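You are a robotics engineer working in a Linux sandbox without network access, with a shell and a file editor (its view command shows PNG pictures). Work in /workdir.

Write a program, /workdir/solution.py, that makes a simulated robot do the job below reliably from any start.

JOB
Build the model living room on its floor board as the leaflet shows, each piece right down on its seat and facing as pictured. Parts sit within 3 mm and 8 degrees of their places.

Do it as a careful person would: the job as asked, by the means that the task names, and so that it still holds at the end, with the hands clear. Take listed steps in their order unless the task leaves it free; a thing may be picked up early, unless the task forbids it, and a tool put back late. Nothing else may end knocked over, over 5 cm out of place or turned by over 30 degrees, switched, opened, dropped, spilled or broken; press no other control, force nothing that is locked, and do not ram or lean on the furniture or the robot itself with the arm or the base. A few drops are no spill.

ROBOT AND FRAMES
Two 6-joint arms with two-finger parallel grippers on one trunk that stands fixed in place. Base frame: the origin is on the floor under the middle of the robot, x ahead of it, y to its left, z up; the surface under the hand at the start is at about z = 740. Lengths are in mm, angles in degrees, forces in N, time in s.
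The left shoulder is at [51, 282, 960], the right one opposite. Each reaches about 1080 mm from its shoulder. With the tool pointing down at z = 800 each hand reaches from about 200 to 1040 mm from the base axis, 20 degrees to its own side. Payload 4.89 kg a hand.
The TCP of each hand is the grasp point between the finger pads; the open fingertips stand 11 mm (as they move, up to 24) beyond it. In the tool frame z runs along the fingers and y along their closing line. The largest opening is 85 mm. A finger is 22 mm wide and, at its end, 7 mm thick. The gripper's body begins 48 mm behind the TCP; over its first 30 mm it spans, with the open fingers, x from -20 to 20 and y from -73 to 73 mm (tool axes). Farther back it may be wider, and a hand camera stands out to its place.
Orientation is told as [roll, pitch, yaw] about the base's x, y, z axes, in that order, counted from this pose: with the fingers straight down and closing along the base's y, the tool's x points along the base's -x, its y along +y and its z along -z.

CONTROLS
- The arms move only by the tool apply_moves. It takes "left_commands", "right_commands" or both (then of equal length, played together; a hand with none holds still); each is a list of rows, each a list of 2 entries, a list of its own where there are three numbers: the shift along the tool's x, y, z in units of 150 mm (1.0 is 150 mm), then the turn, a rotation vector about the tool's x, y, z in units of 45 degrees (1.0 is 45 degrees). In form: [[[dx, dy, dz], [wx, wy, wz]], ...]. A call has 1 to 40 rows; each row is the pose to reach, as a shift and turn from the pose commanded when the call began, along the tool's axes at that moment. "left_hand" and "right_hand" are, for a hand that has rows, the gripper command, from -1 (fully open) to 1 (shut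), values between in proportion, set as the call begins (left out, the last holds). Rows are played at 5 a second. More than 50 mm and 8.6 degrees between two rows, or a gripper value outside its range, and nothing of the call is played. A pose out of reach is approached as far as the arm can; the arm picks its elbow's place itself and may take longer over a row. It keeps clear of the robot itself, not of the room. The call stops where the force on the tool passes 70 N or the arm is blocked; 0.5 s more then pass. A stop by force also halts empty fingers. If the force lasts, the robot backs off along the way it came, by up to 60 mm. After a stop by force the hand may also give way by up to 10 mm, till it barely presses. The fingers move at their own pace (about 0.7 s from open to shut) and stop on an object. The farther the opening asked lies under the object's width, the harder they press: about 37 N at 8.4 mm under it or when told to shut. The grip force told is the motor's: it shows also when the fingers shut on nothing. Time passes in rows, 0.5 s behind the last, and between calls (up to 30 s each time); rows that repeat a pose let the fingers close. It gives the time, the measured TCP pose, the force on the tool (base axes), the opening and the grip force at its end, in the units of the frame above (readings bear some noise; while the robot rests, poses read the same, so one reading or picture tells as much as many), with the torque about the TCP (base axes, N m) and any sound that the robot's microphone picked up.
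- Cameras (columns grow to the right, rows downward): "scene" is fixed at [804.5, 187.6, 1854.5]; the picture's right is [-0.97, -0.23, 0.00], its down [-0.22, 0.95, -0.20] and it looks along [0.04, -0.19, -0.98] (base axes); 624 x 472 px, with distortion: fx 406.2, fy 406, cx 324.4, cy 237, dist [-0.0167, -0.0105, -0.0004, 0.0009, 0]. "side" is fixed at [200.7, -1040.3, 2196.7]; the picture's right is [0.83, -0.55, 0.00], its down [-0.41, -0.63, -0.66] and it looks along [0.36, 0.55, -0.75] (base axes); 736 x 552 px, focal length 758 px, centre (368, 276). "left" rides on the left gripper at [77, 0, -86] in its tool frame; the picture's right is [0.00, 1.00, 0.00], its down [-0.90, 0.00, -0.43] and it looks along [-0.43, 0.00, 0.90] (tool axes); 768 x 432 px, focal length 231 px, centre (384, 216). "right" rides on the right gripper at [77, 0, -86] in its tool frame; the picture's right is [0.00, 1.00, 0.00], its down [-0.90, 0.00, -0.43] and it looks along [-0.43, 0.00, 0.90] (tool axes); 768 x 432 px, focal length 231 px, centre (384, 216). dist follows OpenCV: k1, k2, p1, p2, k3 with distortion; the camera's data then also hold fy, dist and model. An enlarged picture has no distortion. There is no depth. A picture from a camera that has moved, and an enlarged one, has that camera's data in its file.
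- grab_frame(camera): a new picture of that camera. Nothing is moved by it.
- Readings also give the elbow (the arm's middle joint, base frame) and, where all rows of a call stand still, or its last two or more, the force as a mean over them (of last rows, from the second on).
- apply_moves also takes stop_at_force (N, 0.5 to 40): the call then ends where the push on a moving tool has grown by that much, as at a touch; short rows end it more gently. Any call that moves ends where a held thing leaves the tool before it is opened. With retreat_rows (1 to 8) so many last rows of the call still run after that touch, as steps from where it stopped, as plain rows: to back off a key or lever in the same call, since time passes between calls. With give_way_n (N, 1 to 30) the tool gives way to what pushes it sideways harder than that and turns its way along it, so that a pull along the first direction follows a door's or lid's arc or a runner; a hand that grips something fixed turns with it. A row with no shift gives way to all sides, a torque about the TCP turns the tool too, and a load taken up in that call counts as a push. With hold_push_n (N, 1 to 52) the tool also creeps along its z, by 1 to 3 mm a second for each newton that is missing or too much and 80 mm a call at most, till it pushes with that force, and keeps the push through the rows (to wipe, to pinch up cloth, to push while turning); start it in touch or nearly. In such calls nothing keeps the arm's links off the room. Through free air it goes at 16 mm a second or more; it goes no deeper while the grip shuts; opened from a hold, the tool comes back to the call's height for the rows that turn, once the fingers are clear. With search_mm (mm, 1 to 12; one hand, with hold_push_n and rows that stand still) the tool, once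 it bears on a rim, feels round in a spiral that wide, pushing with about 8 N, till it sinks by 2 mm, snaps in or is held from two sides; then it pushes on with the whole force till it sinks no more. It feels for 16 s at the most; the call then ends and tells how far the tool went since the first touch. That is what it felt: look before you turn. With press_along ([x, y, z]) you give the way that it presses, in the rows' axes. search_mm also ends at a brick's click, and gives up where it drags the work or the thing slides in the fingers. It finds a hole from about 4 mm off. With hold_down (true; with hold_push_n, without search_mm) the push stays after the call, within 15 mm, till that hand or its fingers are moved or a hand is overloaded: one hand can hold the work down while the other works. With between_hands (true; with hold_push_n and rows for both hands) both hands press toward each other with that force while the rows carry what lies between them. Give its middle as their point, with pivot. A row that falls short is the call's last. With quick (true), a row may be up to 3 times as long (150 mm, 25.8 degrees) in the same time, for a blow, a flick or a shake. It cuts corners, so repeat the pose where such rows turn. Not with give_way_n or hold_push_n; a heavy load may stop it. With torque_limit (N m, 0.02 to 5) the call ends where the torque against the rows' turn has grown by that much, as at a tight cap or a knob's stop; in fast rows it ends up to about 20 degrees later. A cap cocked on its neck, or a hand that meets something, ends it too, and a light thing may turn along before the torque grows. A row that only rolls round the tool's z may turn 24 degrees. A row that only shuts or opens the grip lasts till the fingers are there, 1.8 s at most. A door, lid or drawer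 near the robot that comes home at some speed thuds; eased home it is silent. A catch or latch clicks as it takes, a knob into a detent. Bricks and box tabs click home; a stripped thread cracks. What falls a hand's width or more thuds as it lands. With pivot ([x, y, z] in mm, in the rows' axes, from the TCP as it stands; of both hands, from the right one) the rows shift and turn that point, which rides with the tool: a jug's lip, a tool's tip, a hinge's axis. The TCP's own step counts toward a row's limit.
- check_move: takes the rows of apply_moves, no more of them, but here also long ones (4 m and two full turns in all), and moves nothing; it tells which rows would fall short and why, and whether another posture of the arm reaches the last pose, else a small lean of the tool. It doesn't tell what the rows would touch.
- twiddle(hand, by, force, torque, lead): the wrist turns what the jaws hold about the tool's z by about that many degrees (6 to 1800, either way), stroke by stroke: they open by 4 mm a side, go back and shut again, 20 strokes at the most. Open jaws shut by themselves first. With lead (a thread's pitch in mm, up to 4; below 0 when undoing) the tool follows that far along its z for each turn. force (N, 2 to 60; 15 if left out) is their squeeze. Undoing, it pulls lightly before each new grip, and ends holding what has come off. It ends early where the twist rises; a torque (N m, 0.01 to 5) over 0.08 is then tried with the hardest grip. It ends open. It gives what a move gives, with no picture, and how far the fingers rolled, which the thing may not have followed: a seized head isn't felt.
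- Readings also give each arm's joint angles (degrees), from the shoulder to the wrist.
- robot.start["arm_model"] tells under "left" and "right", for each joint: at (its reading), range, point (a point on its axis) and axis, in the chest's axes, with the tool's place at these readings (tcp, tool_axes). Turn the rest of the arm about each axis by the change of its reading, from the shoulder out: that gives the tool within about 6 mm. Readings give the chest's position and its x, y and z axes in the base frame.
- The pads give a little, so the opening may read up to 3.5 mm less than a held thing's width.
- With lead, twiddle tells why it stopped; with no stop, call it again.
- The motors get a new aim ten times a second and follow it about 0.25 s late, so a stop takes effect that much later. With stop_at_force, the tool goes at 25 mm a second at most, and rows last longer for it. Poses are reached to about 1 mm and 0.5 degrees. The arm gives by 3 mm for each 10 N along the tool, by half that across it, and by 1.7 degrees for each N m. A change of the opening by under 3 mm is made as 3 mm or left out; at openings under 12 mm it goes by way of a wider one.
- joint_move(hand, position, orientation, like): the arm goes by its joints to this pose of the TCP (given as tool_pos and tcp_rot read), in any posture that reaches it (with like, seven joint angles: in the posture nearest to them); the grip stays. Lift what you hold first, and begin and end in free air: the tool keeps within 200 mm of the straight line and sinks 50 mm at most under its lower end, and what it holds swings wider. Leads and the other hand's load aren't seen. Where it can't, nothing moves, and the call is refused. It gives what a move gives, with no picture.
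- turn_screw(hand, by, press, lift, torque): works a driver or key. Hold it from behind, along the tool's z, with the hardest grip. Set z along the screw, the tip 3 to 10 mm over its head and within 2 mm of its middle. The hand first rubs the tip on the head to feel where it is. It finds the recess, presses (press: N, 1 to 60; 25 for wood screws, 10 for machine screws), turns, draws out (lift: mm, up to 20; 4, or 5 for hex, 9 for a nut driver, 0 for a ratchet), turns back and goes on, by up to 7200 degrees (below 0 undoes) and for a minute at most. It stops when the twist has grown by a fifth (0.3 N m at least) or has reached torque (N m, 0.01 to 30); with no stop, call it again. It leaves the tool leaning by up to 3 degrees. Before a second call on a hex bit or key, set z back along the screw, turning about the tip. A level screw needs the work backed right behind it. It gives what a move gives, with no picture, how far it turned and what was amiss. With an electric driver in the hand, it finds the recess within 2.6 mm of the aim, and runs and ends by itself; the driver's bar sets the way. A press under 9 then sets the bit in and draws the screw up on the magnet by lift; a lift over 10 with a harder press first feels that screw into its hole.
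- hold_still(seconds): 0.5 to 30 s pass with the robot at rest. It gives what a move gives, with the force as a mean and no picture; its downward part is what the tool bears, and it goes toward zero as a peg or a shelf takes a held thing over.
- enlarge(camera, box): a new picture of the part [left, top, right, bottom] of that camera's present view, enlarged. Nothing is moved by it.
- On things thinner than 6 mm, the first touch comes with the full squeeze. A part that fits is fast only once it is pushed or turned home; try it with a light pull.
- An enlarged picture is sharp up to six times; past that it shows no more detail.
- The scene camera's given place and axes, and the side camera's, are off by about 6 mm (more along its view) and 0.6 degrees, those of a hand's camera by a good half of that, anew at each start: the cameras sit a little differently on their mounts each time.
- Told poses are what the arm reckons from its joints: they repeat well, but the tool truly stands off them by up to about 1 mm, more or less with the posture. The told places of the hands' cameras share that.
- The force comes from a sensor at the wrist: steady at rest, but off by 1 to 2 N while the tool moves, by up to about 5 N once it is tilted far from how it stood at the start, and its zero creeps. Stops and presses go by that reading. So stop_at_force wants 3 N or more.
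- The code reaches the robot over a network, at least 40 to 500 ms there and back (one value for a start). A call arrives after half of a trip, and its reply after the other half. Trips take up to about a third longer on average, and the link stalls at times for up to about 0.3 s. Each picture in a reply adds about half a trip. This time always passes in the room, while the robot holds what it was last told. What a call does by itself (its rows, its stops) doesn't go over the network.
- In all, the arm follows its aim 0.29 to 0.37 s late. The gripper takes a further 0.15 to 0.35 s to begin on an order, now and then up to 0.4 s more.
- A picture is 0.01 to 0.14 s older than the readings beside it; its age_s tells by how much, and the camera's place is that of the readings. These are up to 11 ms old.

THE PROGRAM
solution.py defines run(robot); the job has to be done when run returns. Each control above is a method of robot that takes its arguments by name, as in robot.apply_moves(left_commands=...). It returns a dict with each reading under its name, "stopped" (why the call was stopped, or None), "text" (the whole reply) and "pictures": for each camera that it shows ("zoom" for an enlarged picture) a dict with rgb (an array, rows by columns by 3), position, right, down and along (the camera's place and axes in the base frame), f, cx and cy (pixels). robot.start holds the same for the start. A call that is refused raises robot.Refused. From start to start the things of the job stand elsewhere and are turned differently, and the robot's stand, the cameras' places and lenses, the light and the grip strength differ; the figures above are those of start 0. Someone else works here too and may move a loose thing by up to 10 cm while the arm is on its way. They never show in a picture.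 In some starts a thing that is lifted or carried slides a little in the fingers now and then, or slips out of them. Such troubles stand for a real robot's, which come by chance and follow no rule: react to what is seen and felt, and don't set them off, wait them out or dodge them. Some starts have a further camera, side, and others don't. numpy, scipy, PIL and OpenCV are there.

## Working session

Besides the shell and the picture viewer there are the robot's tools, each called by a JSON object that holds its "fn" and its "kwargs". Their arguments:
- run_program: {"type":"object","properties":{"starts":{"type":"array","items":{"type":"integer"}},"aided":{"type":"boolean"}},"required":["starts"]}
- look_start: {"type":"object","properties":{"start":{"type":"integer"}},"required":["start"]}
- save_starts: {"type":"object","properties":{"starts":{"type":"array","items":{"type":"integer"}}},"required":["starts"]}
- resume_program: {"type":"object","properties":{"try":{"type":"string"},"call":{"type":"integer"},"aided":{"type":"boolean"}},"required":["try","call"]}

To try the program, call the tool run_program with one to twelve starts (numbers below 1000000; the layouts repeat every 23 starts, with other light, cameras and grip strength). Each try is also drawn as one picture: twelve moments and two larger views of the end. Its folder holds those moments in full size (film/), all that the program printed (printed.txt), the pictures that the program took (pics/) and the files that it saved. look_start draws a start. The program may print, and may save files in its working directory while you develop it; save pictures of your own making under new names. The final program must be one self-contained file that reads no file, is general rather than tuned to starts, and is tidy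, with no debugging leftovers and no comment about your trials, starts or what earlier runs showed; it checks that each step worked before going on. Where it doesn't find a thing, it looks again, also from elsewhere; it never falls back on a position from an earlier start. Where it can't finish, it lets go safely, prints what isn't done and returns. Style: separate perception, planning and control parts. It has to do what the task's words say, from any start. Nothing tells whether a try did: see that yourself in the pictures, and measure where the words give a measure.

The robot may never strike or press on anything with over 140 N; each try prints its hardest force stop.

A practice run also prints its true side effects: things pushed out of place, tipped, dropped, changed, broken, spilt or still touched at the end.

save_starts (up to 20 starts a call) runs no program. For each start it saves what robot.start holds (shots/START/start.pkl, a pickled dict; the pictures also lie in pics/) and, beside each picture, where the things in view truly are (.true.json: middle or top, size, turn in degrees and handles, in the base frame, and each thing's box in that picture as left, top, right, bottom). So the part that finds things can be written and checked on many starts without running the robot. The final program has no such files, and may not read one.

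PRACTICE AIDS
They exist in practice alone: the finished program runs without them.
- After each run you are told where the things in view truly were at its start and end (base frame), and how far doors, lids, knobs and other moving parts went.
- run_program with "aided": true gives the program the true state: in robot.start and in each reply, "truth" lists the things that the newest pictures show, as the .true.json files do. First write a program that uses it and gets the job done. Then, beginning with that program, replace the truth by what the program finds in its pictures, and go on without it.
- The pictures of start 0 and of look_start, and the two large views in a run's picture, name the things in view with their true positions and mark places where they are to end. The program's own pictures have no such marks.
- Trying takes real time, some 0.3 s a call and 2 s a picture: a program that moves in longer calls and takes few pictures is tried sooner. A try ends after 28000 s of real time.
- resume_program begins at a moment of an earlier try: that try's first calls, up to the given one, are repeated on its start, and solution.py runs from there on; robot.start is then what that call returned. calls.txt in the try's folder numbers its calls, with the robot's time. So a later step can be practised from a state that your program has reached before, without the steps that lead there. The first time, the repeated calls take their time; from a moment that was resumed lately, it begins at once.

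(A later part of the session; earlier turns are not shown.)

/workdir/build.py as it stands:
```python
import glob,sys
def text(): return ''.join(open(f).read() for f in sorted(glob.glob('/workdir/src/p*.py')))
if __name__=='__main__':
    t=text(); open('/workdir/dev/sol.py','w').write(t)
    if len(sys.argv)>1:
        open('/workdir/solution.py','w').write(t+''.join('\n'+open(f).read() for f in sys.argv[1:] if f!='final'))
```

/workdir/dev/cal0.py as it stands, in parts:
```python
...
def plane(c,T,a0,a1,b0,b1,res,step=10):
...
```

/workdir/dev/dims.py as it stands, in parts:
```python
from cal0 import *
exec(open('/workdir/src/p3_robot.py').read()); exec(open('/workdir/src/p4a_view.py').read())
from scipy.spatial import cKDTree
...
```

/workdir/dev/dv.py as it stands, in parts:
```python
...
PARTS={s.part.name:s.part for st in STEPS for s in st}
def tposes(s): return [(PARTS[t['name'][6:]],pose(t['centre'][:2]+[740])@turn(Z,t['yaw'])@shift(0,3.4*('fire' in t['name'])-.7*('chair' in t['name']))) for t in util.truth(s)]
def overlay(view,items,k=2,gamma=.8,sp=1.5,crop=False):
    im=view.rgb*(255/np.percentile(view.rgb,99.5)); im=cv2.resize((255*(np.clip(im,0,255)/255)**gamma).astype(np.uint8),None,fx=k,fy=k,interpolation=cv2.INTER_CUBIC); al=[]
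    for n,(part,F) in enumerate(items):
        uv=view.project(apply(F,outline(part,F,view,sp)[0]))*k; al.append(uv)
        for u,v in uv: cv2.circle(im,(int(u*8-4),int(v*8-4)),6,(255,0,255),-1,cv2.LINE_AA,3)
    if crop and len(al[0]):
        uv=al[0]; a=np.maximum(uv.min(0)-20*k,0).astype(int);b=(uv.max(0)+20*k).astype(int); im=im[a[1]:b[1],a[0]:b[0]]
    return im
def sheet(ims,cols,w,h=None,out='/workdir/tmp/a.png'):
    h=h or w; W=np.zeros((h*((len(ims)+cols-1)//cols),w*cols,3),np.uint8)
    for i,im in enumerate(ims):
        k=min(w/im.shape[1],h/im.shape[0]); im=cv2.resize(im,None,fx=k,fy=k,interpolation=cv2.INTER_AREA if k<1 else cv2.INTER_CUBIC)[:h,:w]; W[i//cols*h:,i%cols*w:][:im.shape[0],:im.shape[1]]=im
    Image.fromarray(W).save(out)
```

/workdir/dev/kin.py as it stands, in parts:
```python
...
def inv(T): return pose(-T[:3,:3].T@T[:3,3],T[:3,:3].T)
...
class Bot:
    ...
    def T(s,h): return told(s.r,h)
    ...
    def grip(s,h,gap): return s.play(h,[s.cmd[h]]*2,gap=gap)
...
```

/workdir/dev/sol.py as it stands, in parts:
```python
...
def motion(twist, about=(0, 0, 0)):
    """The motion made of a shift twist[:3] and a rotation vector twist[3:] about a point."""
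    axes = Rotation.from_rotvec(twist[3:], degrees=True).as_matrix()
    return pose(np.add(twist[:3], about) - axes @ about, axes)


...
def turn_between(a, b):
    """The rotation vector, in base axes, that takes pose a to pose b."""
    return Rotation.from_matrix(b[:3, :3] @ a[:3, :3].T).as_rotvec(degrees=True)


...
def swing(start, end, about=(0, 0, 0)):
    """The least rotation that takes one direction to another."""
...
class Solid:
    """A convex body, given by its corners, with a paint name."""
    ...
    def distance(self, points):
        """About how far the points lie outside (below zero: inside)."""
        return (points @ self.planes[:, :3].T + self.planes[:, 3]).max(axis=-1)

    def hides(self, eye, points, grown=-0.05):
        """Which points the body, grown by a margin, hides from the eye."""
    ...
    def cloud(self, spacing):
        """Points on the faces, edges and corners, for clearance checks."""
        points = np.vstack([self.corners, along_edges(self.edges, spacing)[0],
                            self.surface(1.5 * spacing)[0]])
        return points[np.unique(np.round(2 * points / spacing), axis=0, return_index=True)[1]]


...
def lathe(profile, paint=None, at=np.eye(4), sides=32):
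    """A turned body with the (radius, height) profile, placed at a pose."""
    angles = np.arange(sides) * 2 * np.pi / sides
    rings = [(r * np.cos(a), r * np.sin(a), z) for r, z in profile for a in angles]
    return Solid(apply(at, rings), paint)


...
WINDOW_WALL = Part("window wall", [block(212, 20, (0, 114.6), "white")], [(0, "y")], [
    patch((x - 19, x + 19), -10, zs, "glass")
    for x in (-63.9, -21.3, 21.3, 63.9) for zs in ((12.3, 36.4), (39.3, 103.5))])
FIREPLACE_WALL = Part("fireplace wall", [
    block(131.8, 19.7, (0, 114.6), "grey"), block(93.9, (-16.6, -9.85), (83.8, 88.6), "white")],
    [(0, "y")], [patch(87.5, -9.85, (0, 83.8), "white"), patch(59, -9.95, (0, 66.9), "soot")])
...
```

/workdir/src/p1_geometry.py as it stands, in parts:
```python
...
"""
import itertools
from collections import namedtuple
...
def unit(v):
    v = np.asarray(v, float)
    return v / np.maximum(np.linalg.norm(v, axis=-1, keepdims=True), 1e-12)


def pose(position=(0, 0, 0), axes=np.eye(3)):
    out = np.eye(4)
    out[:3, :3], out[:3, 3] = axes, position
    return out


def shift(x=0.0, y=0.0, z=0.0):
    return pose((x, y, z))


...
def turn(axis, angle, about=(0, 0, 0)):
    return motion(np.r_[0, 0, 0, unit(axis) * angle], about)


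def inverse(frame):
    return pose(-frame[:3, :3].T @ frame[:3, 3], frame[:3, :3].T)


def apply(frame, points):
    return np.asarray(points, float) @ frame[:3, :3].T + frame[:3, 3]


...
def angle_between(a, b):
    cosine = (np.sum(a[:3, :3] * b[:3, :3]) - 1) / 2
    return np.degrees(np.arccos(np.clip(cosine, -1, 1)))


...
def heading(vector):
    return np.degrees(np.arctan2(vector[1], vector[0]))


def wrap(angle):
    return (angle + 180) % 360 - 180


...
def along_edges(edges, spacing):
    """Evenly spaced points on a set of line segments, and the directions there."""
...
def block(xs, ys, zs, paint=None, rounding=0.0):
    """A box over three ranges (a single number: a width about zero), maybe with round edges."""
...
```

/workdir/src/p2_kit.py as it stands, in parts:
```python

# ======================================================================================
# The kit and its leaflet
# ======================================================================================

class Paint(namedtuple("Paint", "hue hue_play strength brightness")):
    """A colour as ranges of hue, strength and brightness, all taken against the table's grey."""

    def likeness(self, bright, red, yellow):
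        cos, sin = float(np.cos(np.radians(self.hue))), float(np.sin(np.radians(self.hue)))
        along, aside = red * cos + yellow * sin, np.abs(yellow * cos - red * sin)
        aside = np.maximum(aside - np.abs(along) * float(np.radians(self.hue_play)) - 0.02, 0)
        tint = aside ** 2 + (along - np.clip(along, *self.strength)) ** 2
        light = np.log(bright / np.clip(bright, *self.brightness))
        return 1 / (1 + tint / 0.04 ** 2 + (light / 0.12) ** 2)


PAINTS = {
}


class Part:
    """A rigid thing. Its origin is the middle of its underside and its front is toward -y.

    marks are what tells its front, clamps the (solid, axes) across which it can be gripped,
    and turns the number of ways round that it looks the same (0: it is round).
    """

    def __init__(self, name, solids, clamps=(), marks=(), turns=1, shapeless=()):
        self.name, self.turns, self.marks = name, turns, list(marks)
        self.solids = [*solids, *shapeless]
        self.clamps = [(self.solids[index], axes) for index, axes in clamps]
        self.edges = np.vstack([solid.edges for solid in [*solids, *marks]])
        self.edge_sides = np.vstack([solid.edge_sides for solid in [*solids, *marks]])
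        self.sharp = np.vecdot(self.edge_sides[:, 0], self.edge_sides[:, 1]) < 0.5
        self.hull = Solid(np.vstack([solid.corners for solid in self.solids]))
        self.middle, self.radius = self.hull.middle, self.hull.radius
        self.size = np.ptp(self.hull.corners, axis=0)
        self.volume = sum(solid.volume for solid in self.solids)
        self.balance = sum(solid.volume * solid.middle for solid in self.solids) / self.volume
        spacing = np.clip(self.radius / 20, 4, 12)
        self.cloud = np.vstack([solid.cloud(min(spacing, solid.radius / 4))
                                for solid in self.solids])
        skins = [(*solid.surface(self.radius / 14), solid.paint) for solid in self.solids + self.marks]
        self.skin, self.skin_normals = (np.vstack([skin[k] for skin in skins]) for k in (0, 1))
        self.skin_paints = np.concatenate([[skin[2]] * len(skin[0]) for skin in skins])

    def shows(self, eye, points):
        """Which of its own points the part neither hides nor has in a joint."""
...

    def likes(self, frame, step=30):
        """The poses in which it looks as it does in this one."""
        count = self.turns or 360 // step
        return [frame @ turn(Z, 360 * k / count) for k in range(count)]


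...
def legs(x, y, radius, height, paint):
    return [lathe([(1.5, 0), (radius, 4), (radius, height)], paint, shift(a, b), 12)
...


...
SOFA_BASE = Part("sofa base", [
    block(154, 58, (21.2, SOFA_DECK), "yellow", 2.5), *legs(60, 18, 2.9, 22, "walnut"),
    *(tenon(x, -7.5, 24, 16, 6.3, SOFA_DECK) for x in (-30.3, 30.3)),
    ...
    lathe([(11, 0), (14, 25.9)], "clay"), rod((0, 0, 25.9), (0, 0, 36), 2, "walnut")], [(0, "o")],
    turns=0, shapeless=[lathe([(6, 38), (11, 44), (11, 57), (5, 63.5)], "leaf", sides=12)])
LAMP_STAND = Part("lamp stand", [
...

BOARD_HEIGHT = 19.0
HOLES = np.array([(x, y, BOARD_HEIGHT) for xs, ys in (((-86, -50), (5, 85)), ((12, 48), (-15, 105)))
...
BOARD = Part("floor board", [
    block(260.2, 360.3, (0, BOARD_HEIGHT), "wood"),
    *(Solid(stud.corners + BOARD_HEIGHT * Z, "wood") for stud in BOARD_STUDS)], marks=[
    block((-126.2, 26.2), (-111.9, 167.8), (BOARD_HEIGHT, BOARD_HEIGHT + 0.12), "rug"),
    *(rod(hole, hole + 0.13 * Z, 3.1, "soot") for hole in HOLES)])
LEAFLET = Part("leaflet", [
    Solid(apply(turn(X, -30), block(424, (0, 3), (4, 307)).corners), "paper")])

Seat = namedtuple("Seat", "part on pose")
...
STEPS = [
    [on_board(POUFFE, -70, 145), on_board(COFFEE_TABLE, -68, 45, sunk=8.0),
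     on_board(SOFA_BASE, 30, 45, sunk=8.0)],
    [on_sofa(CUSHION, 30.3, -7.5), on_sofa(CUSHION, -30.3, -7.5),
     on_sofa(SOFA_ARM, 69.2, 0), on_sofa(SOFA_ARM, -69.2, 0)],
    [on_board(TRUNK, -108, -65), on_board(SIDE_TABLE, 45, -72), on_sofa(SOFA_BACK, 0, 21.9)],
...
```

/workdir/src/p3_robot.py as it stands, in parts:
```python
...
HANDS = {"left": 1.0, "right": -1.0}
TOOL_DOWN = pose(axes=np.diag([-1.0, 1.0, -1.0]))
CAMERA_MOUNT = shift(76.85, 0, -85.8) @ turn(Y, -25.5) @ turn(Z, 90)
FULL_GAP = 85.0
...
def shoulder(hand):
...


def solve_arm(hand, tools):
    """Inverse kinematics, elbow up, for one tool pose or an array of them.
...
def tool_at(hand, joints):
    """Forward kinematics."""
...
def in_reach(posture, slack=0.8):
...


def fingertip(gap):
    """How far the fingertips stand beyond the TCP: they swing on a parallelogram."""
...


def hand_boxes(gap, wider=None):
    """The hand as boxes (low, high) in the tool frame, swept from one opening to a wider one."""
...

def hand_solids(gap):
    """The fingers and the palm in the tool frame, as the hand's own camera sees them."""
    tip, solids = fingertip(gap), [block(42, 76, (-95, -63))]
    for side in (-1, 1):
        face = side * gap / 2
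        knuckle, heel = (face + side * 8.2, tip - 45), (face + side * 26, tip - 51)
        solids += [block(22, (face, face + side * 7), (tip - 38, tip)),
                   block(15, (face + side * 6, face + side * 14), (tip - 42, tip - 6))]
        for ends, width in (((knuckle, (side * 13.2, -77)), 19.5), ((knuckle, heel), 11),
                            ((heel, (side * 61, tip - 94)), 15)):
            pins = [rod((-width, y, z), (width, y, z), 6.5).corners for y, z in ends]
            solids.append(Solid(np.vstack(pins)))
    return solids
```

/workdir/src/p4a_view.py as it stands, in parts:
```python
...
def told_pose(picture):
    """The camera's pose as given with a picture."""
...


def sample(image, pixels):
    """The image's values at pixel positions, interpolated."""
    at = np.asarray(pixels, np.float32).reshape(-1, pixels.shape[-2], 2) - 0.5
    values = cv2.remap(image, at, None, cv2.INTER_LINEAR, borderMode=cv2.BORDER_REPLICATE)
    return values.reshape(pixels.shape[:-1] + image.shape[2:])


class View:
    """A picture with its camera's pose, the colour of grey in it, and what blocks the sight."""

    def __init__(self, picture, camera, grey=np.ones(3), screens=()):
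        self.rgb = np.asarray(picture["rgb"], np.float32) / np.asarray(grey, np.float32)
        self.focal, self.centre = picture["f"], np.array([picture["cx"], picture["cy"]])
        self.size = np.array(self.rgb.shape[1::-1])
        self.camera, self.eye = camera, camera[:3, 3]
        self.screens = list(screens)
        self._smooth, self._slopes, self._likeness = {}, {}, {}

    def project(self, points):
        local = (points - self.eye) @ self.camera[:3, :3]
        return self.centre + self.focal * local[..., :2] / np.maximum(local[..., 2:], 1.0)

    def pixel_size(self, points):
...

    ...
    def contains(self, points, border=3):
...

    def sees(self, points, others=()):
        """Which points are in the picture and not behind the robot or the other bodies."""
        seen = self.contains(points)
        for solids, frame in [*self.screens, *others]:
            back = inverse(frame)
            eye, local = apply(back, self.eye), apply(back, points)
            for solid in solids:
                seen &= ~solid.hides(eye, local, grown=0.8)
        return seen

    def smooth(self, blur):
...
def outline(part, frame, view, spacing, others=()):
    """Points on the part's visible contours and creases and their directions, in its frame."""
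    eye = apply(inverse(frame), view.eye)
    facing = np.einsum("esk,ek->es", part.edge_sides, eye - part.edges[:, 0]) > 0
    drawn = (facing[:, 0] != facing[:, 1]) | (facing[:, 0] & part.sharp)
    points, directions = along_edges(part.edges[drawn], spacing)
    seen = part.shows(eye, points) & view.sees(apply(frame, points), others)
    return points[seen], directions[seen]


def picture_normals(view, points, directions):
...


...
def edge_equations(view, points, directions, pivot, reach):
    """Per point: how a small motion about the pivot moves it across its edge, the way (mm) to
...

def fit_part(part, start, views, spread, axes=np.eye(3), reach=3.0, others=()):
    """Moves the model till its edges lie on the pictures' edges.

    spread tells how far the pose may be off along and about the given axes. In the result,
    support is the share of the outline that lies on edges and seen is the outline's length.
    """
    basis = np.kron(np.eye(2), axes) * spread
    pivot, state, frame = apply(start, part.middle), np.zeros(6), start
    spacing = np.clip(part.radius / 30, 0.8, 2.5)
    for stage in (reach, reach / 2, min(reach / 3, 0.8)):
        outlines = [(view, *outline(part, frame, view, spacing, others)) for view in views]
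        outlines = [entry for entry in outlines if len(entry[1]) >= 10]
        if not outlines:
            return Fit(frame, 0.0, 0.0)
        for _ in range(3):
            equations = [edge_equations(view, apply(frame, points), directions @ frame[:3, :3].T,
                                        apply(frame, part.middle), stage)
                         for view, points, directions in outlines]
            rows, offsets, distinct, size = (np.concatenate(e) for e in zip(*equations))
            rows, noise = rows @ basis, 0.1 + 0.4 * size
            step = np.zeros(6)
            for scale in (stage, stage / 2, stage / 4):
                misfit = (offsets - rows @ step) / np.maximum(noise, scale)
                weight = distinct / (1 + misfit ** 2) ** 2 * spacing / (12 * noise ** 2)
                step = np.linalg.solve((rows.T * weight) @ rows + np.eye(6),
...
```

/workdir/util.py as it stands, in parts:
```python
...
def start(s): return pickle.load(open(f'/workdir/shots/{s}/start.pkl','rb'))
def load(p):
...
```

```bash
cd /workdir && python3 - <<'E'
s=open('src/p2_kit.py').read()
s=s.replace('''PAINTS = {
}''','''PAINTS = {
    "yellow": Paint(76, 4, (0.55, 1.1), (60, 230)),
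    "button": Paint(75, 4, (0.55, 1.1), (30, 200)),
    "brass": Paint(63, 4, (0.5, 1.1), (45, 210)),
    "beech": Paint(61, 7, (0.3, 0.62), (50, 260)),
    "oak": Paint(48, 5, (0.18, 0.34), (100, 230)),
    "rug": Paint(52, 10, (0.06, 0.15), (125, 280)),
    "cream": Paint(65, 6, (0.13, 0.26), (95, 300)),
    "walnut": Paint(45, 3, (0.33, 0.62), (40, 125)),
    "leather": Paint(42, 3, (0.5, 1.0), (35, 130)),
    "clay": Paint(39, 3, (0.5, 0.95), (55, 165)),
    "leaf": Paint(148, 7, (0.28, 0.65), (45, 140)),
    "dark green": Paint(181, 10, (0.12, 0.34), (35, 100)),
    "mint": Paint(188, 14, (0.07, 0.15), (115, 280)),
    "teal": Paint(214, 5, (0.38, 0.8), (50, 160)),
    "glass": Paint(251, 12, (0.03, 0.25), (90, 300)),
    "charcoal": Paint(-22, 22, (0.055, 0.13), (35, 85)),
    "soot": Paint(0, 50, (0.0, 0.15), (10, 55)),
    "grey": Paint(-40, 35, (0.01, 0.07), (118, 215)),
    "white": Paint(50, 25, (0.01, 0.11), (135, 400)),
    "paper": Paint(52, 15, (0.03, 0.16), (150, 400)),
}''')
s=s.replace('''    block(260.2, 360.3, (0, BOARD_HEIGHT), "wood")''','''    block(260.2, 360.3, (0, BOARD_HEIGHT), "oak")''').replace('"wood"','"beech"').replace('legs(60, 18, 2.9, 22, "walnut")','legs(60, 18, 2.9, 22, "beech")')
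s=s.replace('''        self.clamps = [(self.solids[index], axes) for index, axes in clamps]
''','''        self.clamp, self.clamp_axes = clamp or solids[0], clamp_axes
''').replace("def __init__(self, name, solids, clamps=(), marks=(), turns=1, shapeless=()):",'def __init__(self, name, solids, clamp_axes="", marks=(), turns=1, shapeless=(), clamp=None):')
s=s.replace('''    marks are what tells its front, clamps the (solid, axes) across which it can be gripped,
    and turns the number of ways round that it looks the same (0: it is round).''','''    It is gripped at its clamp (else its first solid), across one of the clamp_axes ("o": any
    level one). marks tell its front; turns is how many ways round it looks the same (0: round).''')
import re
s=re.sub(r'\[\(0, ("\w+")\)\]',r'\1',s)
s=s.replace('''"leather", 2.5)], "x")''','''"leather", 2.5)], "x",
    clamp=block(56, 48, (42.7, 48.7)))''')
open('src/p2_kit.py','w').write(s)
s=open('src/p4a_view.py').read()
s=s.replace('''    """A picture with its camera's pose, the colour of grey in it, and what blocks the sight."""

    def __init__(self, picture, camera, grey=np.ones(3), screens=()):
        self.rgb = np.asarray(picture["rgb"], np.float32) / np.asarray(grey, np.float32)
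''','''    """A picture with its camera's pose and the parts of the robot that block the sight."""

    def __init__(self, picture, camera, screens=()):
        self.rgb = np.asarray(picture["rgb"], np.float32)
''')
s=s.replace('''        self.camera, self.eye = camera, camera[:3, 3]
        self.screens = list(screens)
        self._smooth, self._slopes, self._likeness = {}, {}, {}
''','''        self.camera, self.screens = camera, list(screens)
        self._smooth, self._slopes, self._likeness = {}, {}, {}

    @property
    def eye(self):
        return self.camera[:3, 3]

    def balance(self, table_points):
        """Scales the colours so that the table, seen at most of these points, is grey 100."""
        if len(table_points) < 60:
            return
        pixels = self.project(table_points)
        colours = np.log(sample(cv2.blur(self.rgb, (5, 5)), pixels) + 1)
        light = colours.mean(axis=1)
        tints = colours - light[:, None]
        plain = np.abs(tints).max(axis=1) <= max(0.13, np.percentile(np.abs(tints).max(axis=1), 30))
        cast = np.median(tints[plain], axis=0)
        bare = 1 / (1 + (np.linalg.norm(tints - cast, axis=1) / 0.03) ** 4)
        low, high = pixels.min(axis=0), pixels.max(axis=0) + 1

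        def terms(at):
            u, v = np.moveaxis(np.clip(2 * (at - low) / (high - low) - 1, -1, 1), -1, 0)
            return np.stack([u ** 0, u, v, u * u, u * v, v * v], axis=-1)

        rows, level = terms(pixels), np.median(light[plain])
        shape = np.zeros(6)
        for scale in (0.4, 0.2, 0.1, 0.1):
            weighted = rows.T * bare / (1 + ((light - level - rows @ shape) / scale) ** 2) ** 2
            shape = np.linalg.solve(weighted @ rows + np.eye(6), weighted @ (light - level))
        grid = np.dstack(np.meshgrid(*[(np.arange(32) + 0.5) * n / 32 for n in self.size]))
        gain = 100 * np.exp(-(level + np.clip(terms(grid) @ shape, -0.5, 0.4))[..., None] - cast)
        self.rgb = self.rgb * cv2.resize(gain.astype(np.float32), tuple(self.size))
        self._smooth, self._slopes, self._likeness = {}, {}, {}
''')
s=s.replace('''    at = np.asarray(pixels, np.float32).reshape(-1, pixels.shape[-2], 2) - 0.5
    values = cv2.remap(image, at, None, cv2.INTER_LINEAR, borderMode=cv2.BORDER_REPLICATE)
    return values.reshape(pixels.shape[:-1] + image.shape[2:])
''','''    count = pixels.size // 2
    at = np.zeros((count // 256 + 1, 256, 2), np.float32)
    at.reshape(-1, 2)[:count] = pixels.reshape(-1, 2) - 0.5
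    values = cv2.remap(image, at, None, cv2.INTER_LINEAR, borderMode=cv2.BORDER_REPLICATE)
    return values.reshape(at.size // 2, -1)[:count].reshape(pixels.shape[:-1] + image.shape[2:])


def lens_matrix(picture):
    return np.array([[picture["f"], 0, picture["cx"] - 0.5],
                     [0, picture.get("fy", picture["f"]), picture["cy"] - 0.5], [0, 0, 1]])


def mosaic(whole, tiles, scale):
    """One large picture without distortion from a whole view and enlarged parts of it."""
    out = {key: scale * whole[key] for key in ("f", "cx", "cy")}
    size = tuple(int(scale * n) for n in whole["rgb"].shape[1::-1])
    maps = cv2.initUndistortRectifyMap(lens_matrix(whole), np.array(whole.get("dist", [0.0] * 5)),
                                       None, lens_matrix(out), size, cv2.CV_32FC1)
    ground = cv2.remap(np.float32(whole["rgb"]), *maps, cv2.INTER_CUBIC).clip(0)
    total, weights = 1e-3 * ground, np.full(ground.shape[:2], 1e-3, np.float32)
    for tile in tiles:
        warp = (lens_matrix(out) @ np.linalg.inv(lens_matrix(tile)))[:2]
        fades = [np.clip(np.minimum(np.arange(n), np.arange(n)[::-1]) / 20, 0, 1)
                 for n in tile["rgb"].shape[:2]]
        weight = cv2.warpAffine(np.float32(np.outer(*fades)), warp, size)
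        rgb = cv2.warpAffine(np.float32(tile["rgb"]), warp, size)
        gain = np.median((ground[weight > 0.9] + 1) / (rgb[weight > 0.9] + 1), axis=0)
        total += rgb * gain * weight[..., None]
        weights += weight
    return dict(out, rgb=total / weights[..., None])
''')
s+='''

# ======================================================================================
# Perception: looking for a part
# ======================================================================================

Sighting = namedtuple("Sighting", "pose quality share")
CONVINCING = 0.36


def thinned(count, *arrays):
    keep = np.linspace(0, len(arrays[0]) - 1, min(count, len(arrays[0]))).astype(int)
    return [array[keep] for array in arrays]


def facing_skin(part, eye):
    """Points on the part's surface that face the eye, and their paints."""
    facing = np.vecdot(unit(eye - part.skin), part.skin_normals) > 0.2
    facing[facing] = part.shows(eye, part.skin[facing])
    return part.skin[facing], part.skin_paints[facing]


@functools.cache
def aspect(part, direction):
    """A few outline and surface points of the part as it shows from a rough direction."""
    eye = part.middle + 700 * unit(direction)
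    return (*thinned(80, *part.outline(eye, part.radius / 16)), *thinned(36, *facing_skin(part, eye)))


def colour_match(view, pixels, paints):
    return sum(sample(view.likeness(paint), pixels[..., paints == paint, :]).sum(axis=-1)
               for paint in set(paints)) / max(len(paints), 1)


def resemblance(part, frame, offsets, view, play, screened=False):
    """For each offset of the pose, how well edges (within some play) and colours match."""
    eye = apply(inverse(frame), view.eye)
    points, directions, skin, paints = aspect(part, tuple(np.round(7 * unit(eye - part.middle))))
    points, skin = apply(frame, points), apply(frame, skin)
    u, v = picture_normals(view, points, directions @ frame[:3, :3].T)[1].T
    wanted = np.c_[u * u - v * v, 2 * u * v]
    if screened:
        wanted *= view.sees(points)[:, None]
    blur = 2.0 ** np.clip(np.round(np.log2(play / view.pixel_size(frame[:3, 3]))), 0, 3)
    slopes = sample(view.slopes(blur), view.project(points, offsets))
    edges = np.einsum("npk,pk->np", slopes, np.float32(wanted)).clip(0).mean(axis=1)
    return edges * (0.15 + colour_match(view, view.project(skin, offsets), paints))


def lattice(radius, step, axes=(X, Y)):
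    steps = np.arange(-(radius // step), radius // step + 1) * step
    return np.array(list(itertools.product(steps, repeat=len(axes)))) @ np.array(axes)


def best_nearby(part, frames, offsets, view, play, screened=False):
    """The best of the poses, each tried at all offsets, with its score."""
    scores = np.array([resemblance(part, frame, offsets, view, play, screened) for frame in frames])
    frame, offset = np.unravel_index(scores.argmax(), scores.shape)
    return pose(offsets[offset]) @ frames[frame], scores.max()


def judge(part, fit, view, others=()):
    """How well edges and colours bear a fit out, and how much of the part is in sight."""
    skin, paints = facing_skin(part, apply(inverse(fit.pose), view.eye))
    skin = apply(fit.pose, skin)
    seen = view.sees(skin, others)
    colour = colour_match(view, view.project(skin[seen]), paints[seen])
    return Sighting(fit.pose, fit.support * colour, seen.sum() / max(len(seen), 1))


def settle(part, guess, view, others=(), reach=4.0):
    """Fits a part that rests on something level."""
    spread = (reach, reach, 0.3, 0.05, 0.05, 0.05 if part.spins(guess) else 6)
    return judge(part, fit_part(part, guess, [view], spread, reach=reach, others=others), view, others)


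def rough_places(part, rest, view, ground, others):
    """The likeliest poses, best first, of a part that rests in one way on the ground points."""
    core = apply(rest, max(part.solids, key=lambda solid: solid.volume).middle)
    rest, cores = shift(*-core[:2]) @ rest, ground + core[2] * Z
    pixels = view.project(cores)
    like = np.max([sample(view.likeness(paint), pixels) for paint in part.paints], axis=0) > 0.6
    like[like] = view.sees(cores[like], others)
    spots = ground[like]
    patches = np.floor(spots[:, :2] / 120) @ [1000, 1]
    sweep = 1 if part.spins(rest) else 360 / part.turns if upright(rest) else 360
    headings = np.arange(0, sweep, np.clip(330 / part.radius, 4, 12))
    found = []
    for patch_number in np.unique(patches):
        cells = spots[patches == patch_number]
        centre = cells.mean(axis=0)
        frames = [pose(centre) @ turn(Z, angle) @ rest for angle in headings]
        found.append(best_nearby(part, frames, cells - centre, view, max(2, part.radius / 40)))
    return sorted(found, key=lambda place: -place[1])


def search(part, rests, view, ground, others=()):
    """The best sighting of a part that rests somewhere on the ground points, or None."""
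    places = [place for rest in rests for place in rough_places(part, rest, view, ground, others)]
    places.sort(key=lambda place: -place[1])
    sightings = []
    for frame, score in places[:4 + len(rests)]:
        if score > 0.6 * places[0][1]:
            middle, step = apply(frame, part.middle), np.clip(100 / part.radius, 1, 4)
            frames = [turn(Z, k * step, middle) @ frame for k in range(-3, 4)]
            frame = best_nearby(part, frames, lattice(6 + part.radius / 20, 1.5), view, 1.2)[0]
            sightings.append(settle(part, frame, view, others))
    return max((sighting for sighting in sightings if sighting.share > 0.4),
               key=lambda sighting: sighting.quality * sighting.share ** 0.3, default=None)
'''
s=s.replace('''    def project(self, points):
        local = (points - self.eye) @ self.camera[:3, :3]
        return self.centre + self.focal * local[..., :2] / np.maximum(local[..., 2:], 1.0)
''','''    def project(self, points, offsets=None):
        """The points' pixels; with offsets, one row of them for each offset."""
        local = np.moveaxis((points - self.eye) @ self.camera[:3, :3], -1, 0)
        if offsets is not None:
            local = np.float32(local[:, None]) + np.float32(offsets @ self.camera[:3, :3]).T[..., None]
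        scale = float(self.focal) / np.maximum(local[2], 1.0)
        return np.stack([local[k] * scale + float(self.centre[k]) for k in (0, 1)], axis=-1)
''')
s=s.replace('''    eye = apply(inverse(frame), view.eye)
    facing = np.einsum("esk,ek->es", part.edge_sides, eye - part.edges[:, 0]) > 0
    drawn = (facing[:, 0] != facing[:, 1]) | (facing[:, 0] & part.sharp)
    points, directions = along_edges(part.edges[drawn], spacing)
    seen = part.shows(eye, points) & view.sees(apply(frame, points), others)
''','''    points, directions = part.outline(apply(inverse(frame), view.eye), spacing)
    seen = view.sees(apply(frame, points), others)
''')
open('src/p4a_view.py','w').write(s)
s=open('src/p2_kit.py').read()
s=s.replace('''    def likes(self''','''    def outline(self, eye, spacing):
        """Points on the contours and creases that show from the eye, and their directions."""
        facing = np.einsum("esk,ek->es", self.edge_sides, eye - self.edges[:, 0]) > 0
        drawn = (facing[:, 0] != facing[:, 1]) | (facing[:, 0] & self.sharp)
        points, directions = along_edges(self.edges[drawn], spacing)
        shown = self.shows(eye, points)
        return points[shown], directions[shown]

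    def spins(self, frame):
        """Whether, in this pose, a turn about the vertical makes no difference."""
        return self.turns == 0 and abs(frame[2, 2]) > 0.9

    def likes(self''')
s=s.replace('''        self.skin_paints = np.concatenate([[skin[2]] * len(skin[0]) for skin in skins])
''','''        self.skin_paints = np.concatenate([[skin[2]] * len(skin[0]) for skin in skins])
        self.paints = [paint for paint in PAINTS if np.mean(self.skin_paints == paint) > 0.1]
''')
open('src/p2_kit.py','w').write(s)
s=open('src/p1_geometry.py').read()
s=s.replace("import itertools","import functools\nimport itertools").replace('''def wrap(angle):''','''def upright(frame):
    return frame[2, 2] > 0.9


def wrap(angle):''')
open('src/p1_geometry.py','w').write(s)
E
python3 build.py && cat > dev/s1.py <<'E'
from dv import *
ims=[]
for s in map(int,sys.argv[1:]):
    if s in(2,18):
        L=pickle.load(open(f'runs/009_start{s}/log.pkl','rb')); c=L[0][3]; tiles=[l[3] for l in L[1:5]]
    else: c=util.start(s)['pictures']['scene']; tiles=[]
    t0=time.time(); v=View(mosaic(c,tiles,2 if tiles else 1.5),told_pose(c))
    g=lattice(560,20)+[850,-50,740]; g=g[(np.abs(g[:,0]-850)<380)&v.contains(g)]; v.balance(g)
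    b=search(BOARD,[np.eye(4)],v,lattice(300,8)+[800,0,740]); t1=time.time()
    f=fit_part(BOARD,b.pose,[v],[8,8,8,.6,.6,.6],reach=4); B=shift(865,-75,740); v.camera=B@inverse(f.pose)@v.camera
    g=lattice(580,3)+[865,-75,740]; g=g[(np.abs(g[:,0]-865)<400)&((np.abs(g[:,0]-865)>130)|(np.abs(g[:,1]+75)>180))]
    l=search(LEAFLET,[np.eye(4)],v,lattice(200,8)+[1200,-75,740],[(BOARD.solids[:1],B)]); known=[(BOARD.solids[:1],B),(LEAFLET.solids,l.pose)]; items=[(BOARD,B),(LEAFLET,l.pose)]
    v.balance(g[::37][v.sees(g[::37],known)]); t2=time.time()
    out=f'{s} board {b.quality:.2f} leaflet {l.quality:.2f} {l.pose[:2,3].round()} {heading(l.pose[:3,0]):.0f} |'; T=tposes(s)
    for p in sorted((x.part for st in STEPS for x in st),key=lambda p:-p.radius):
        t=time.time(); r=search(p,[np.eye(4)],v,g,known)
        if r is None: out+=f' [{p.name} none]'; continue
        e=min([(np.linalg.norm(F[:3,3]-r.pose[:3,3]),min(angle_between(F,A) for A in p.likes(r.pose,2))) for q,F in T if q is p]or[(0,0)])
        out+=f' {r.quality:.2f}'+(f'[{p.name} {e[0]:.0f}mm {e[1]:.0f}d]' if e[0]>4 or e[1]>5 else '')+(f'({time.time()-t:.0f}s)' if time.time()-t>3 else '')
        if r.quality>.3: known.append((p.solids,r.pose)); items.append((p,r.pose))
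    print(out,f'{t1-t0:.0f} {t2-t1:.0f} {time.time()-t2:.0f}s',flush=True); ims.append(overlay(v,items,1,sp=4))
sheet(ims[:2],2,900,680)
E
python3 dev/s1.py 2 18 0 16
```

```text
2 board 0.68 leaflet 0.76 [1092.   13.] -90 | 0.86(17s) 0.85(12s) 0.75 0.86[sideboard 1mm 180d] 0.90[sofa back 0mm 180d] 1.00(4s) 0.67[lamp stand 1mm 6d] 0.70 0.89 0.76 0.61 0.96[trunk 0mm 180d] 0.89 0.87 0.74 0.53 1.00 2 1 36s
18 board 0.60 leaflet 0.46 [1116.   -7.] 92 | 0.56[window wall 0mm 180d](20s) 0.83(13s) 0.80 0.83[sideboard 0mm 180d] 0.84[sofa back 0mm 180d] 1.00(5s) 0.48[lamp stand 1mm 21d] 0.76 0.90 0.89 0.63 0.80[trunk 0mm 179d] 0.83 0.88 0.79 0.50 0.97 2 1 42s
0 board 0.58 leaflet 0.54 [1046.  -83.] -90 | 0.60[window wall 0mm 180d](16s) 0.70(10s) 0.70 0.78[sideboard 0mm 180d] 0.90 0.93(3s) 0.35[lamp stand 1mm 33d] 0.40 0.90 0.88 0.47 0.68[trunk 2mm 179d] 0.77 0.53 0.62 0.32 0.87 1 1 32s
16 board 0.74 leaflet 0.52 [1080.  -74.] -90 | 0.78[window wall 0mm 180d](15s) 0.72(11s) 0.71 0.69[sideboard 1mm 178d] 0.85 0.97(3s) 0.57[lamp stand 1mm 8d] 0.56 0.68 0.66 0.43 0.64[trunk 1mm 176d] 0.46 0.40 0.92 0.36 0.86 1 1 32s
```

View /workdir/tmp/a.png

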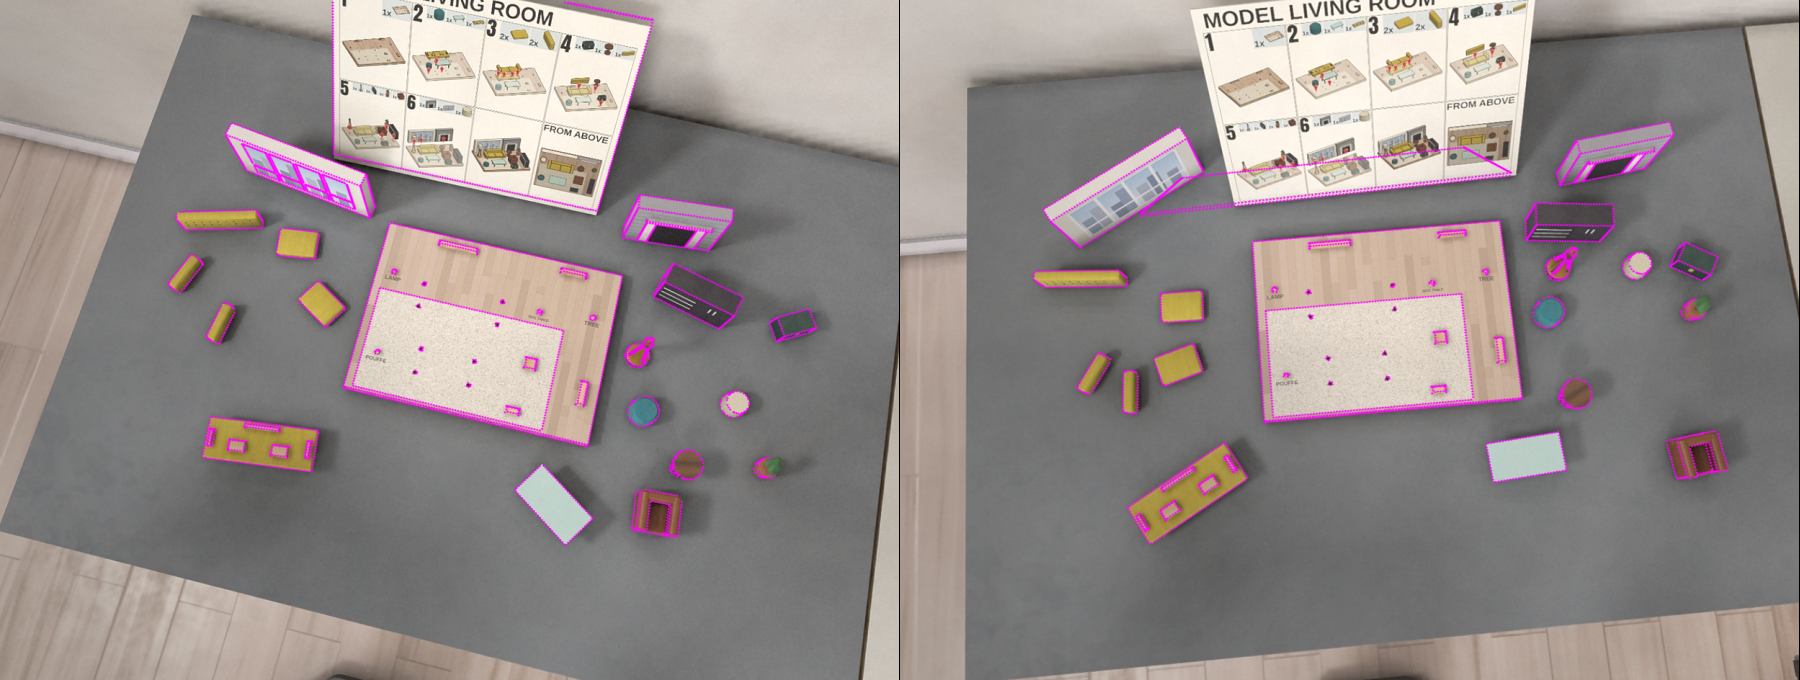

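```bash
cd /workdir && cat > ed.py <<'E'
def sub(f,*pairs):
    f=f if '/' in f else __import__('glob').glob(f'/workdir/src/{f}*.py')[0]; s=open(f).read()
    for a,b in zip(pairs[::2],pairs[1::2]):
        assert s.count(a)==1,(f,s.count(a),a); s=s.replace(a,b)
    open(f,'w').write(s)
def redef(f,name,new):
    """replace a def/class (Class.method allowed) by new text"""
    import ast
    f=__import__('glob').glob(f'/workdir/src/{f}*.py')[0]; s=open(f).read(); body=ast.parse(s).body
    for n in name.split('.'): node=[x for x in body if getattr(x,'name',0)==n][0]; body=node.body
    L=s.split('\n'); a=min([node.lineno]+[d.lineno for d in node.decorator_list])-1; b=node.end_lineno
    if not new.strip():
        while b<len(L)-1 and not L[b].strip(): b+=1
    L[a:b]=new.strip('\n').split('\n') if new.strip() else []; open(f,'w').write('\n'.join(L))
E
python3 - <<'E'
from ed import *
sub('p2','''LEAFLET = Part("leaflet", [
    Solid(apply(turn(X, -30), block(424, (0, 3), (4, 307)).corners), "paper")])''','''LEAFLET = Part("leaflet", [
    Solid(apply(turn(X, -30), block(424, (0, 3), (z, z + 38)).corners), "paper")
    for z in range(3, 300, 38)])''',
'''turns=0, shapeless=[''','''turns=0, clamp=lathe([(14, 10), (14, 25.9)]),
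    shapeless=[''',
'''"cream")], "o", turns=0)''','''"cream")], "o", turns=0,
                  clamp=lathe([(17.4, 5), (17.4, 24)]))''',
'''    def likes(self''','''    def rests(self):
        """The poses in which it can lie on the plane z = 0, the upright one first."""
        found = {}
        for *normal, offset in sorted(map(tuple, self.hull.planes), key=lambda plane: plane[2]):
            rest = shift(z=-offset) @ swing(normal, -Z)
            around = apply(rest, self.balance) * [1, 1, 0] + 0.8 * np.array([X, -X, Y, -Y])
            if self.hull.distance(apply(inverse(rest), around)).max() < 0.02:
                side = {1: normal[:2], 2: np.abs(normal[:2])}.get(self.turns, ())
                found.setdefault(tuple(np.round(4 * np.r_[side, normal[2]])), rest)
        return list(found.values())

    def likes(self''')
sub('p4a','''def fit_part(part, start, views, spread, axes=np.eye(3), reach=3.0, others=()):''','''def fit_part(part, start, views, spread, axes=np.eye(3), reach=3.0, others=(), pivot=None):''',
'''    pivot, state, frame = apply(start, part.middle), np.zeros(6), start
''','''    hinge = part.middle if pivot is None else apply(inverse(start), pivot)
    pivot, state, frame = apply(start, hinge), np.zeros(6), start
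''','apply(frame, part.middle), stage)','apply(frame, hinge), stage)',
'''    pixels = view.project(cores)
    like = np.max([sample(view.likeness(paint), pixels) for paint in part.paints], axis=0) > 0.6
''','''    pixels = view.project(cores, np.array([0 * X, X, -X, Y, -Y]) * part.size.min() / 4)
    like = sample(np.max([view.likeness(paint) for paint in part.paints], axis=0), pixels)
    like = np.mean(like > 0.6, axis=0) > 0.5
''','''    headings = np.arange(0, sweep, np.clip(330 / part.radius, 4, 12))
''','''    headings = np.arange(0, sweep, np.clip(330 / part.radius, 2, 12))
    if part is LEAFLET:
        headings = headings[np.abs(headings - 270) < 45]
''','''        centre = cells.mean(axis=0)
        frames = [pose(centre) @ turn(Z, angle) @ rest for angle in headings]
        found.append(best_nearby(part, frames, cells - centre, view, max(2, part.radius / 40)))
''','''        if len(cells) > part.radius / 12:
            centre, play = cells.mean(axis=0), max(2, part.radius / 40)
            found.append(best_nearby(part, pose(centre) @ turned, cells - centre, view, play))
''','''    found = []
    for patch_number''','''    turned, found = np.array([turn(Z, angle) @ rest for angle in headings]), []
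    for patch_number''')
open('src/p4a_view.py','a').write('''

def right_way_round(part, frame, views, others=()):
    """Of the half turns of a boxy part, the one whose marks the pictures bear out best."""
    def evidence(candidate):
        total = 0.0
        for view in views:
            points, directions = outline(part, candidate, view, 1.0, others)
            on_mark = np.min([mark.distance(points) for mark in part.marks], axis=0) < 0.02
            if on_mark.sum() >= 8:
                _, offsets, distinct, size = edge_equations(
                    view, apply(candidate, points[on_mark]),
                    directions[on_mark] @ candidate[:3, :3].T, np.zeros(3), 1.2)
                total += np.sum(((np.abs(offsets) < 0.5 + 0.5 * size) & (distinct > 0.5)) - 0.4)
        return total

    if not part.marks:
        return frame
    centre = part.solids[0].middle
    return max([frame] + [frame @ turn(axis, 180, centre) for axis in (Z, X, Y)], key=evidence)


def find_near(part, guess, view, others=(), radius=9.0):
    """The sighting of a resting part that is thought to be close to a pose."""
    middle, step = apply(guess, part.middle), np.clip(100 / part.radius, 1, 4)
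    angles = np.arange(-3, 4) * step
    if part.turns > 2 and upright(guess):
        angles = np.arange(-180, 180, 15) / part.turns
    frames = [guess] if part.spins(guess) else [turn(Z, a, middle) @ guess for a in angles]
    nearby = best_nearby(part, frames, lattice(radius, 1.5), view, 1.2)[0]
    return max((settle(part, start, view, others, 2.5) for start in (guess, nearby)),
               key=lambda sighting: sighting.quality)


def find_held(part, guess, pinch, view, others=()):
    """The fit of a part that is held at the pinch frame and may have slid between the pads."""
    def fit_from(start):
        return fit_part(part, start, [view], (1.2, 0.5, 1.2, 1.2, 3, 1.5), pinch[:3, :3], 3.0,
                        others, pinch[:3, 3])

    fit = fit_from(guess)
    if fit.support < 0.8:
        step = np.clip(150 / part.radius, 1, 4)
        frames = [turn(pinch[:3, 1], k * step, pinch[:3, 3]) @ guess for k in range(-12, 13)]
        offsets = lattice(18, 2, (pinch[:3, 0], pinch[:3, 2]))
        slid = fit_from(best_nearby(part, frames, offsets, view, 1.5, screened=True)[0])
        fit = max(fit, fit_from(fit.pose), slid, key=lambda other: other.support)
    return fit
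''')
sub('p3','''def hand_solids(gap):''','''@functools.cache
def hand_solids(gap):''')
open('src/p3_robot.py','a').write('''

OPEN_PADS = Part("finger pads", [block(22, (side * a, side * b), (-26.5, 11))
                                 for side in (-1, 1) for a, b in ((42.7, 44.25), (44.25, 49.35))])
''')
E
cat > src/p4b_room.py <<'E'


# ======================================================================================
# Perception: the room and the cameras
# ======================================================================================

TABLE_HEIGHT = 740.0
TABLE_AROUND_BOARD = np.array([400.0, 580.0])


class Piece:
    """One thing in the room: its pose (None: not known) and the seat that it has been put on."""

    def __init__(self, part):
        self.part, self.pose, self.seat = part, None, None

    @property
    def middle(self):
        return apply(self.pose, self.part.middle)

    @property
    def corners(self):
        return apply(self.pose, self.part.hull.corners)


class Room:
    """What is known of the board, the leaflet and the pieces."""

    def __init__(self):
        self.board, self.leaflet = Piece(BOARD), Piece(LEAFLET)
        self.pieces = [Piece(seat.part) for step in STEPS for seat in step]

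    @property
    def table(self):
        return TABLE_HEIGHT if self.board.pose is None else self.board.pose[2, 3]

    def things(self, but=None):
        return [thing for thing in (self.board, self.leaflet, *self.pieces)
                if thing.pose is not None and thing is not but]

    def blinds(self, but=None):
        """The bodies that may hide a thing, lowered a little so as not to hide what is on them."""
        return [(thing.part.solids, shift(z=-1.5) @ thing.pose) for thing in self.things(but)]

    def over_board(self, points, margin=0.0):
        local = apply(inverse(self.board.pose), points)[..., :2]
        return (np.abs(local) < BOARD.size[:2] / 2 + margin).all(axis=-1)

    def ground(self, step):
        """Points all over the table and the board's floor."""
        centre = (800, 0, self.table) if self.board.pose is None else self.board.pose[:3, 3]
        points = lattice(TABLE_AROUND_BOARD.max(), step)
        points = points[(np.abs(points[:, :2]) <= TABLE_AROUND_BOARD).all(axis=1)] + centre
        if self.board.pose is not None:
            points[self.over_board(points), 2] += BOARD_HEIGHT
        return points

    def bare_table(self, view):
        points = self.ground(18)
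        points = points[points[:, 2] < self.table + 1]
        return points[view.sees(points, self.blinds())]

    def on_seat(self, seat):
        return next((piece for piece in self.pieces if piece.seat is seat), None)

    def seat_pose(self, seat):
        return next(thing.pose for thing in self.things() if thing.part is seat.on) @ seat.pose


def nearest_like(part, target, frame):
    """Of the poses that are as good as the target, the one that is turned most like the frame."""
    local = target[:3, :3].T @ frame[:3, :3]
    angle = heading((local[0, 0] + local[1, 1], local[1, 0] - local[0, 1]))
    if part.turns:
        angle = np.round(angle * part.turns / 360) * 360 / part.turns
    return target @ turn(Z, angle)


def fit_board(room, view, radius):
    """The board's pose as it shows in a view whose camera may be off by some radius."""
    frames = [turn(Z, angle, room.board.middle) @ room.board.pose for angle in (-1.5, 0, 1.5)]
    offsets = np.vstack([lattice(radius, 3) + k * radius / 3 * Z for k in range(-2, 3)])
    frame = best_nearby(BOARD, frames, offsets, view, 3.0, screened=True)[0]
    for reach in (7.0, 2.5):
        fit = fit_part(BOARD, frame, [view], (6, 6, 6, 0.5, 0.5, 1), reach=reach,
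                       others=room.blinds(room.board))
        frame = fit.pose
    return fit


class Eyes:
    """Takes pictures and makes views of them, with the errors of the cameras taken out."""

    def __init__(self, robot, room):
        self.robot, self.room = robot, room
        self.lenses = robot.start["pictures"]
        self.mount_error = {camera: np.eye(4) for camera in self.lenses}
        self.arm_error = {hand: np.zeros(3) for hand in HANDS}

    def enlarged(self, camera, box):
        return self.robot.enlarge(camera=camera, box=[float(n) for n in box])["pictures"]["zoom"]

    def overview(self, camera):
        """A sharp view of the whole table from a fixed camera."""
        whole = self.robot.grab_frame(camera=camera)["pictures"][camera]
        place = told_pose(whole) @ self.mount_error[camera]
        rough = View(whole, place)
        pixels = rough.project(self.room.ground(40) + 40 * Z).clip(0, rough.size)
        low, high, size = pixels.min(axis=0), pixels.max(axis=0), rough.size / 2.7
        counts = np.ceil((high - low - 0.06 * size) / (0.94 * size)).astype(int).clip(1)
        corners = [np.linspace(low[k], high[k] - size[k], counts[k]).clip(0, rough.size[k] - size[k])
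                   for k in (0, 1)]
        tiles = [self.enlarged(camera, np.r_[at, at + size]) for at in itertools.product(*corners)]
        view = View(mosaic(whole, tiles, 2.5), place)
        view.balance(self.room.bare_table(view))
        return view

    def align(self, camera, view):
        """Corrects a fixed camera's pose by how the board shows in its view."""
        fit = fit_board(self.room, view, 30)
        if fit.support > 0.5:
            true = self.room.board.pose @ inverse(fit.pose) @ view.camera
            self.mount_error[camera] = self.mount_error[camera] @ inverse(view.camera) @ true
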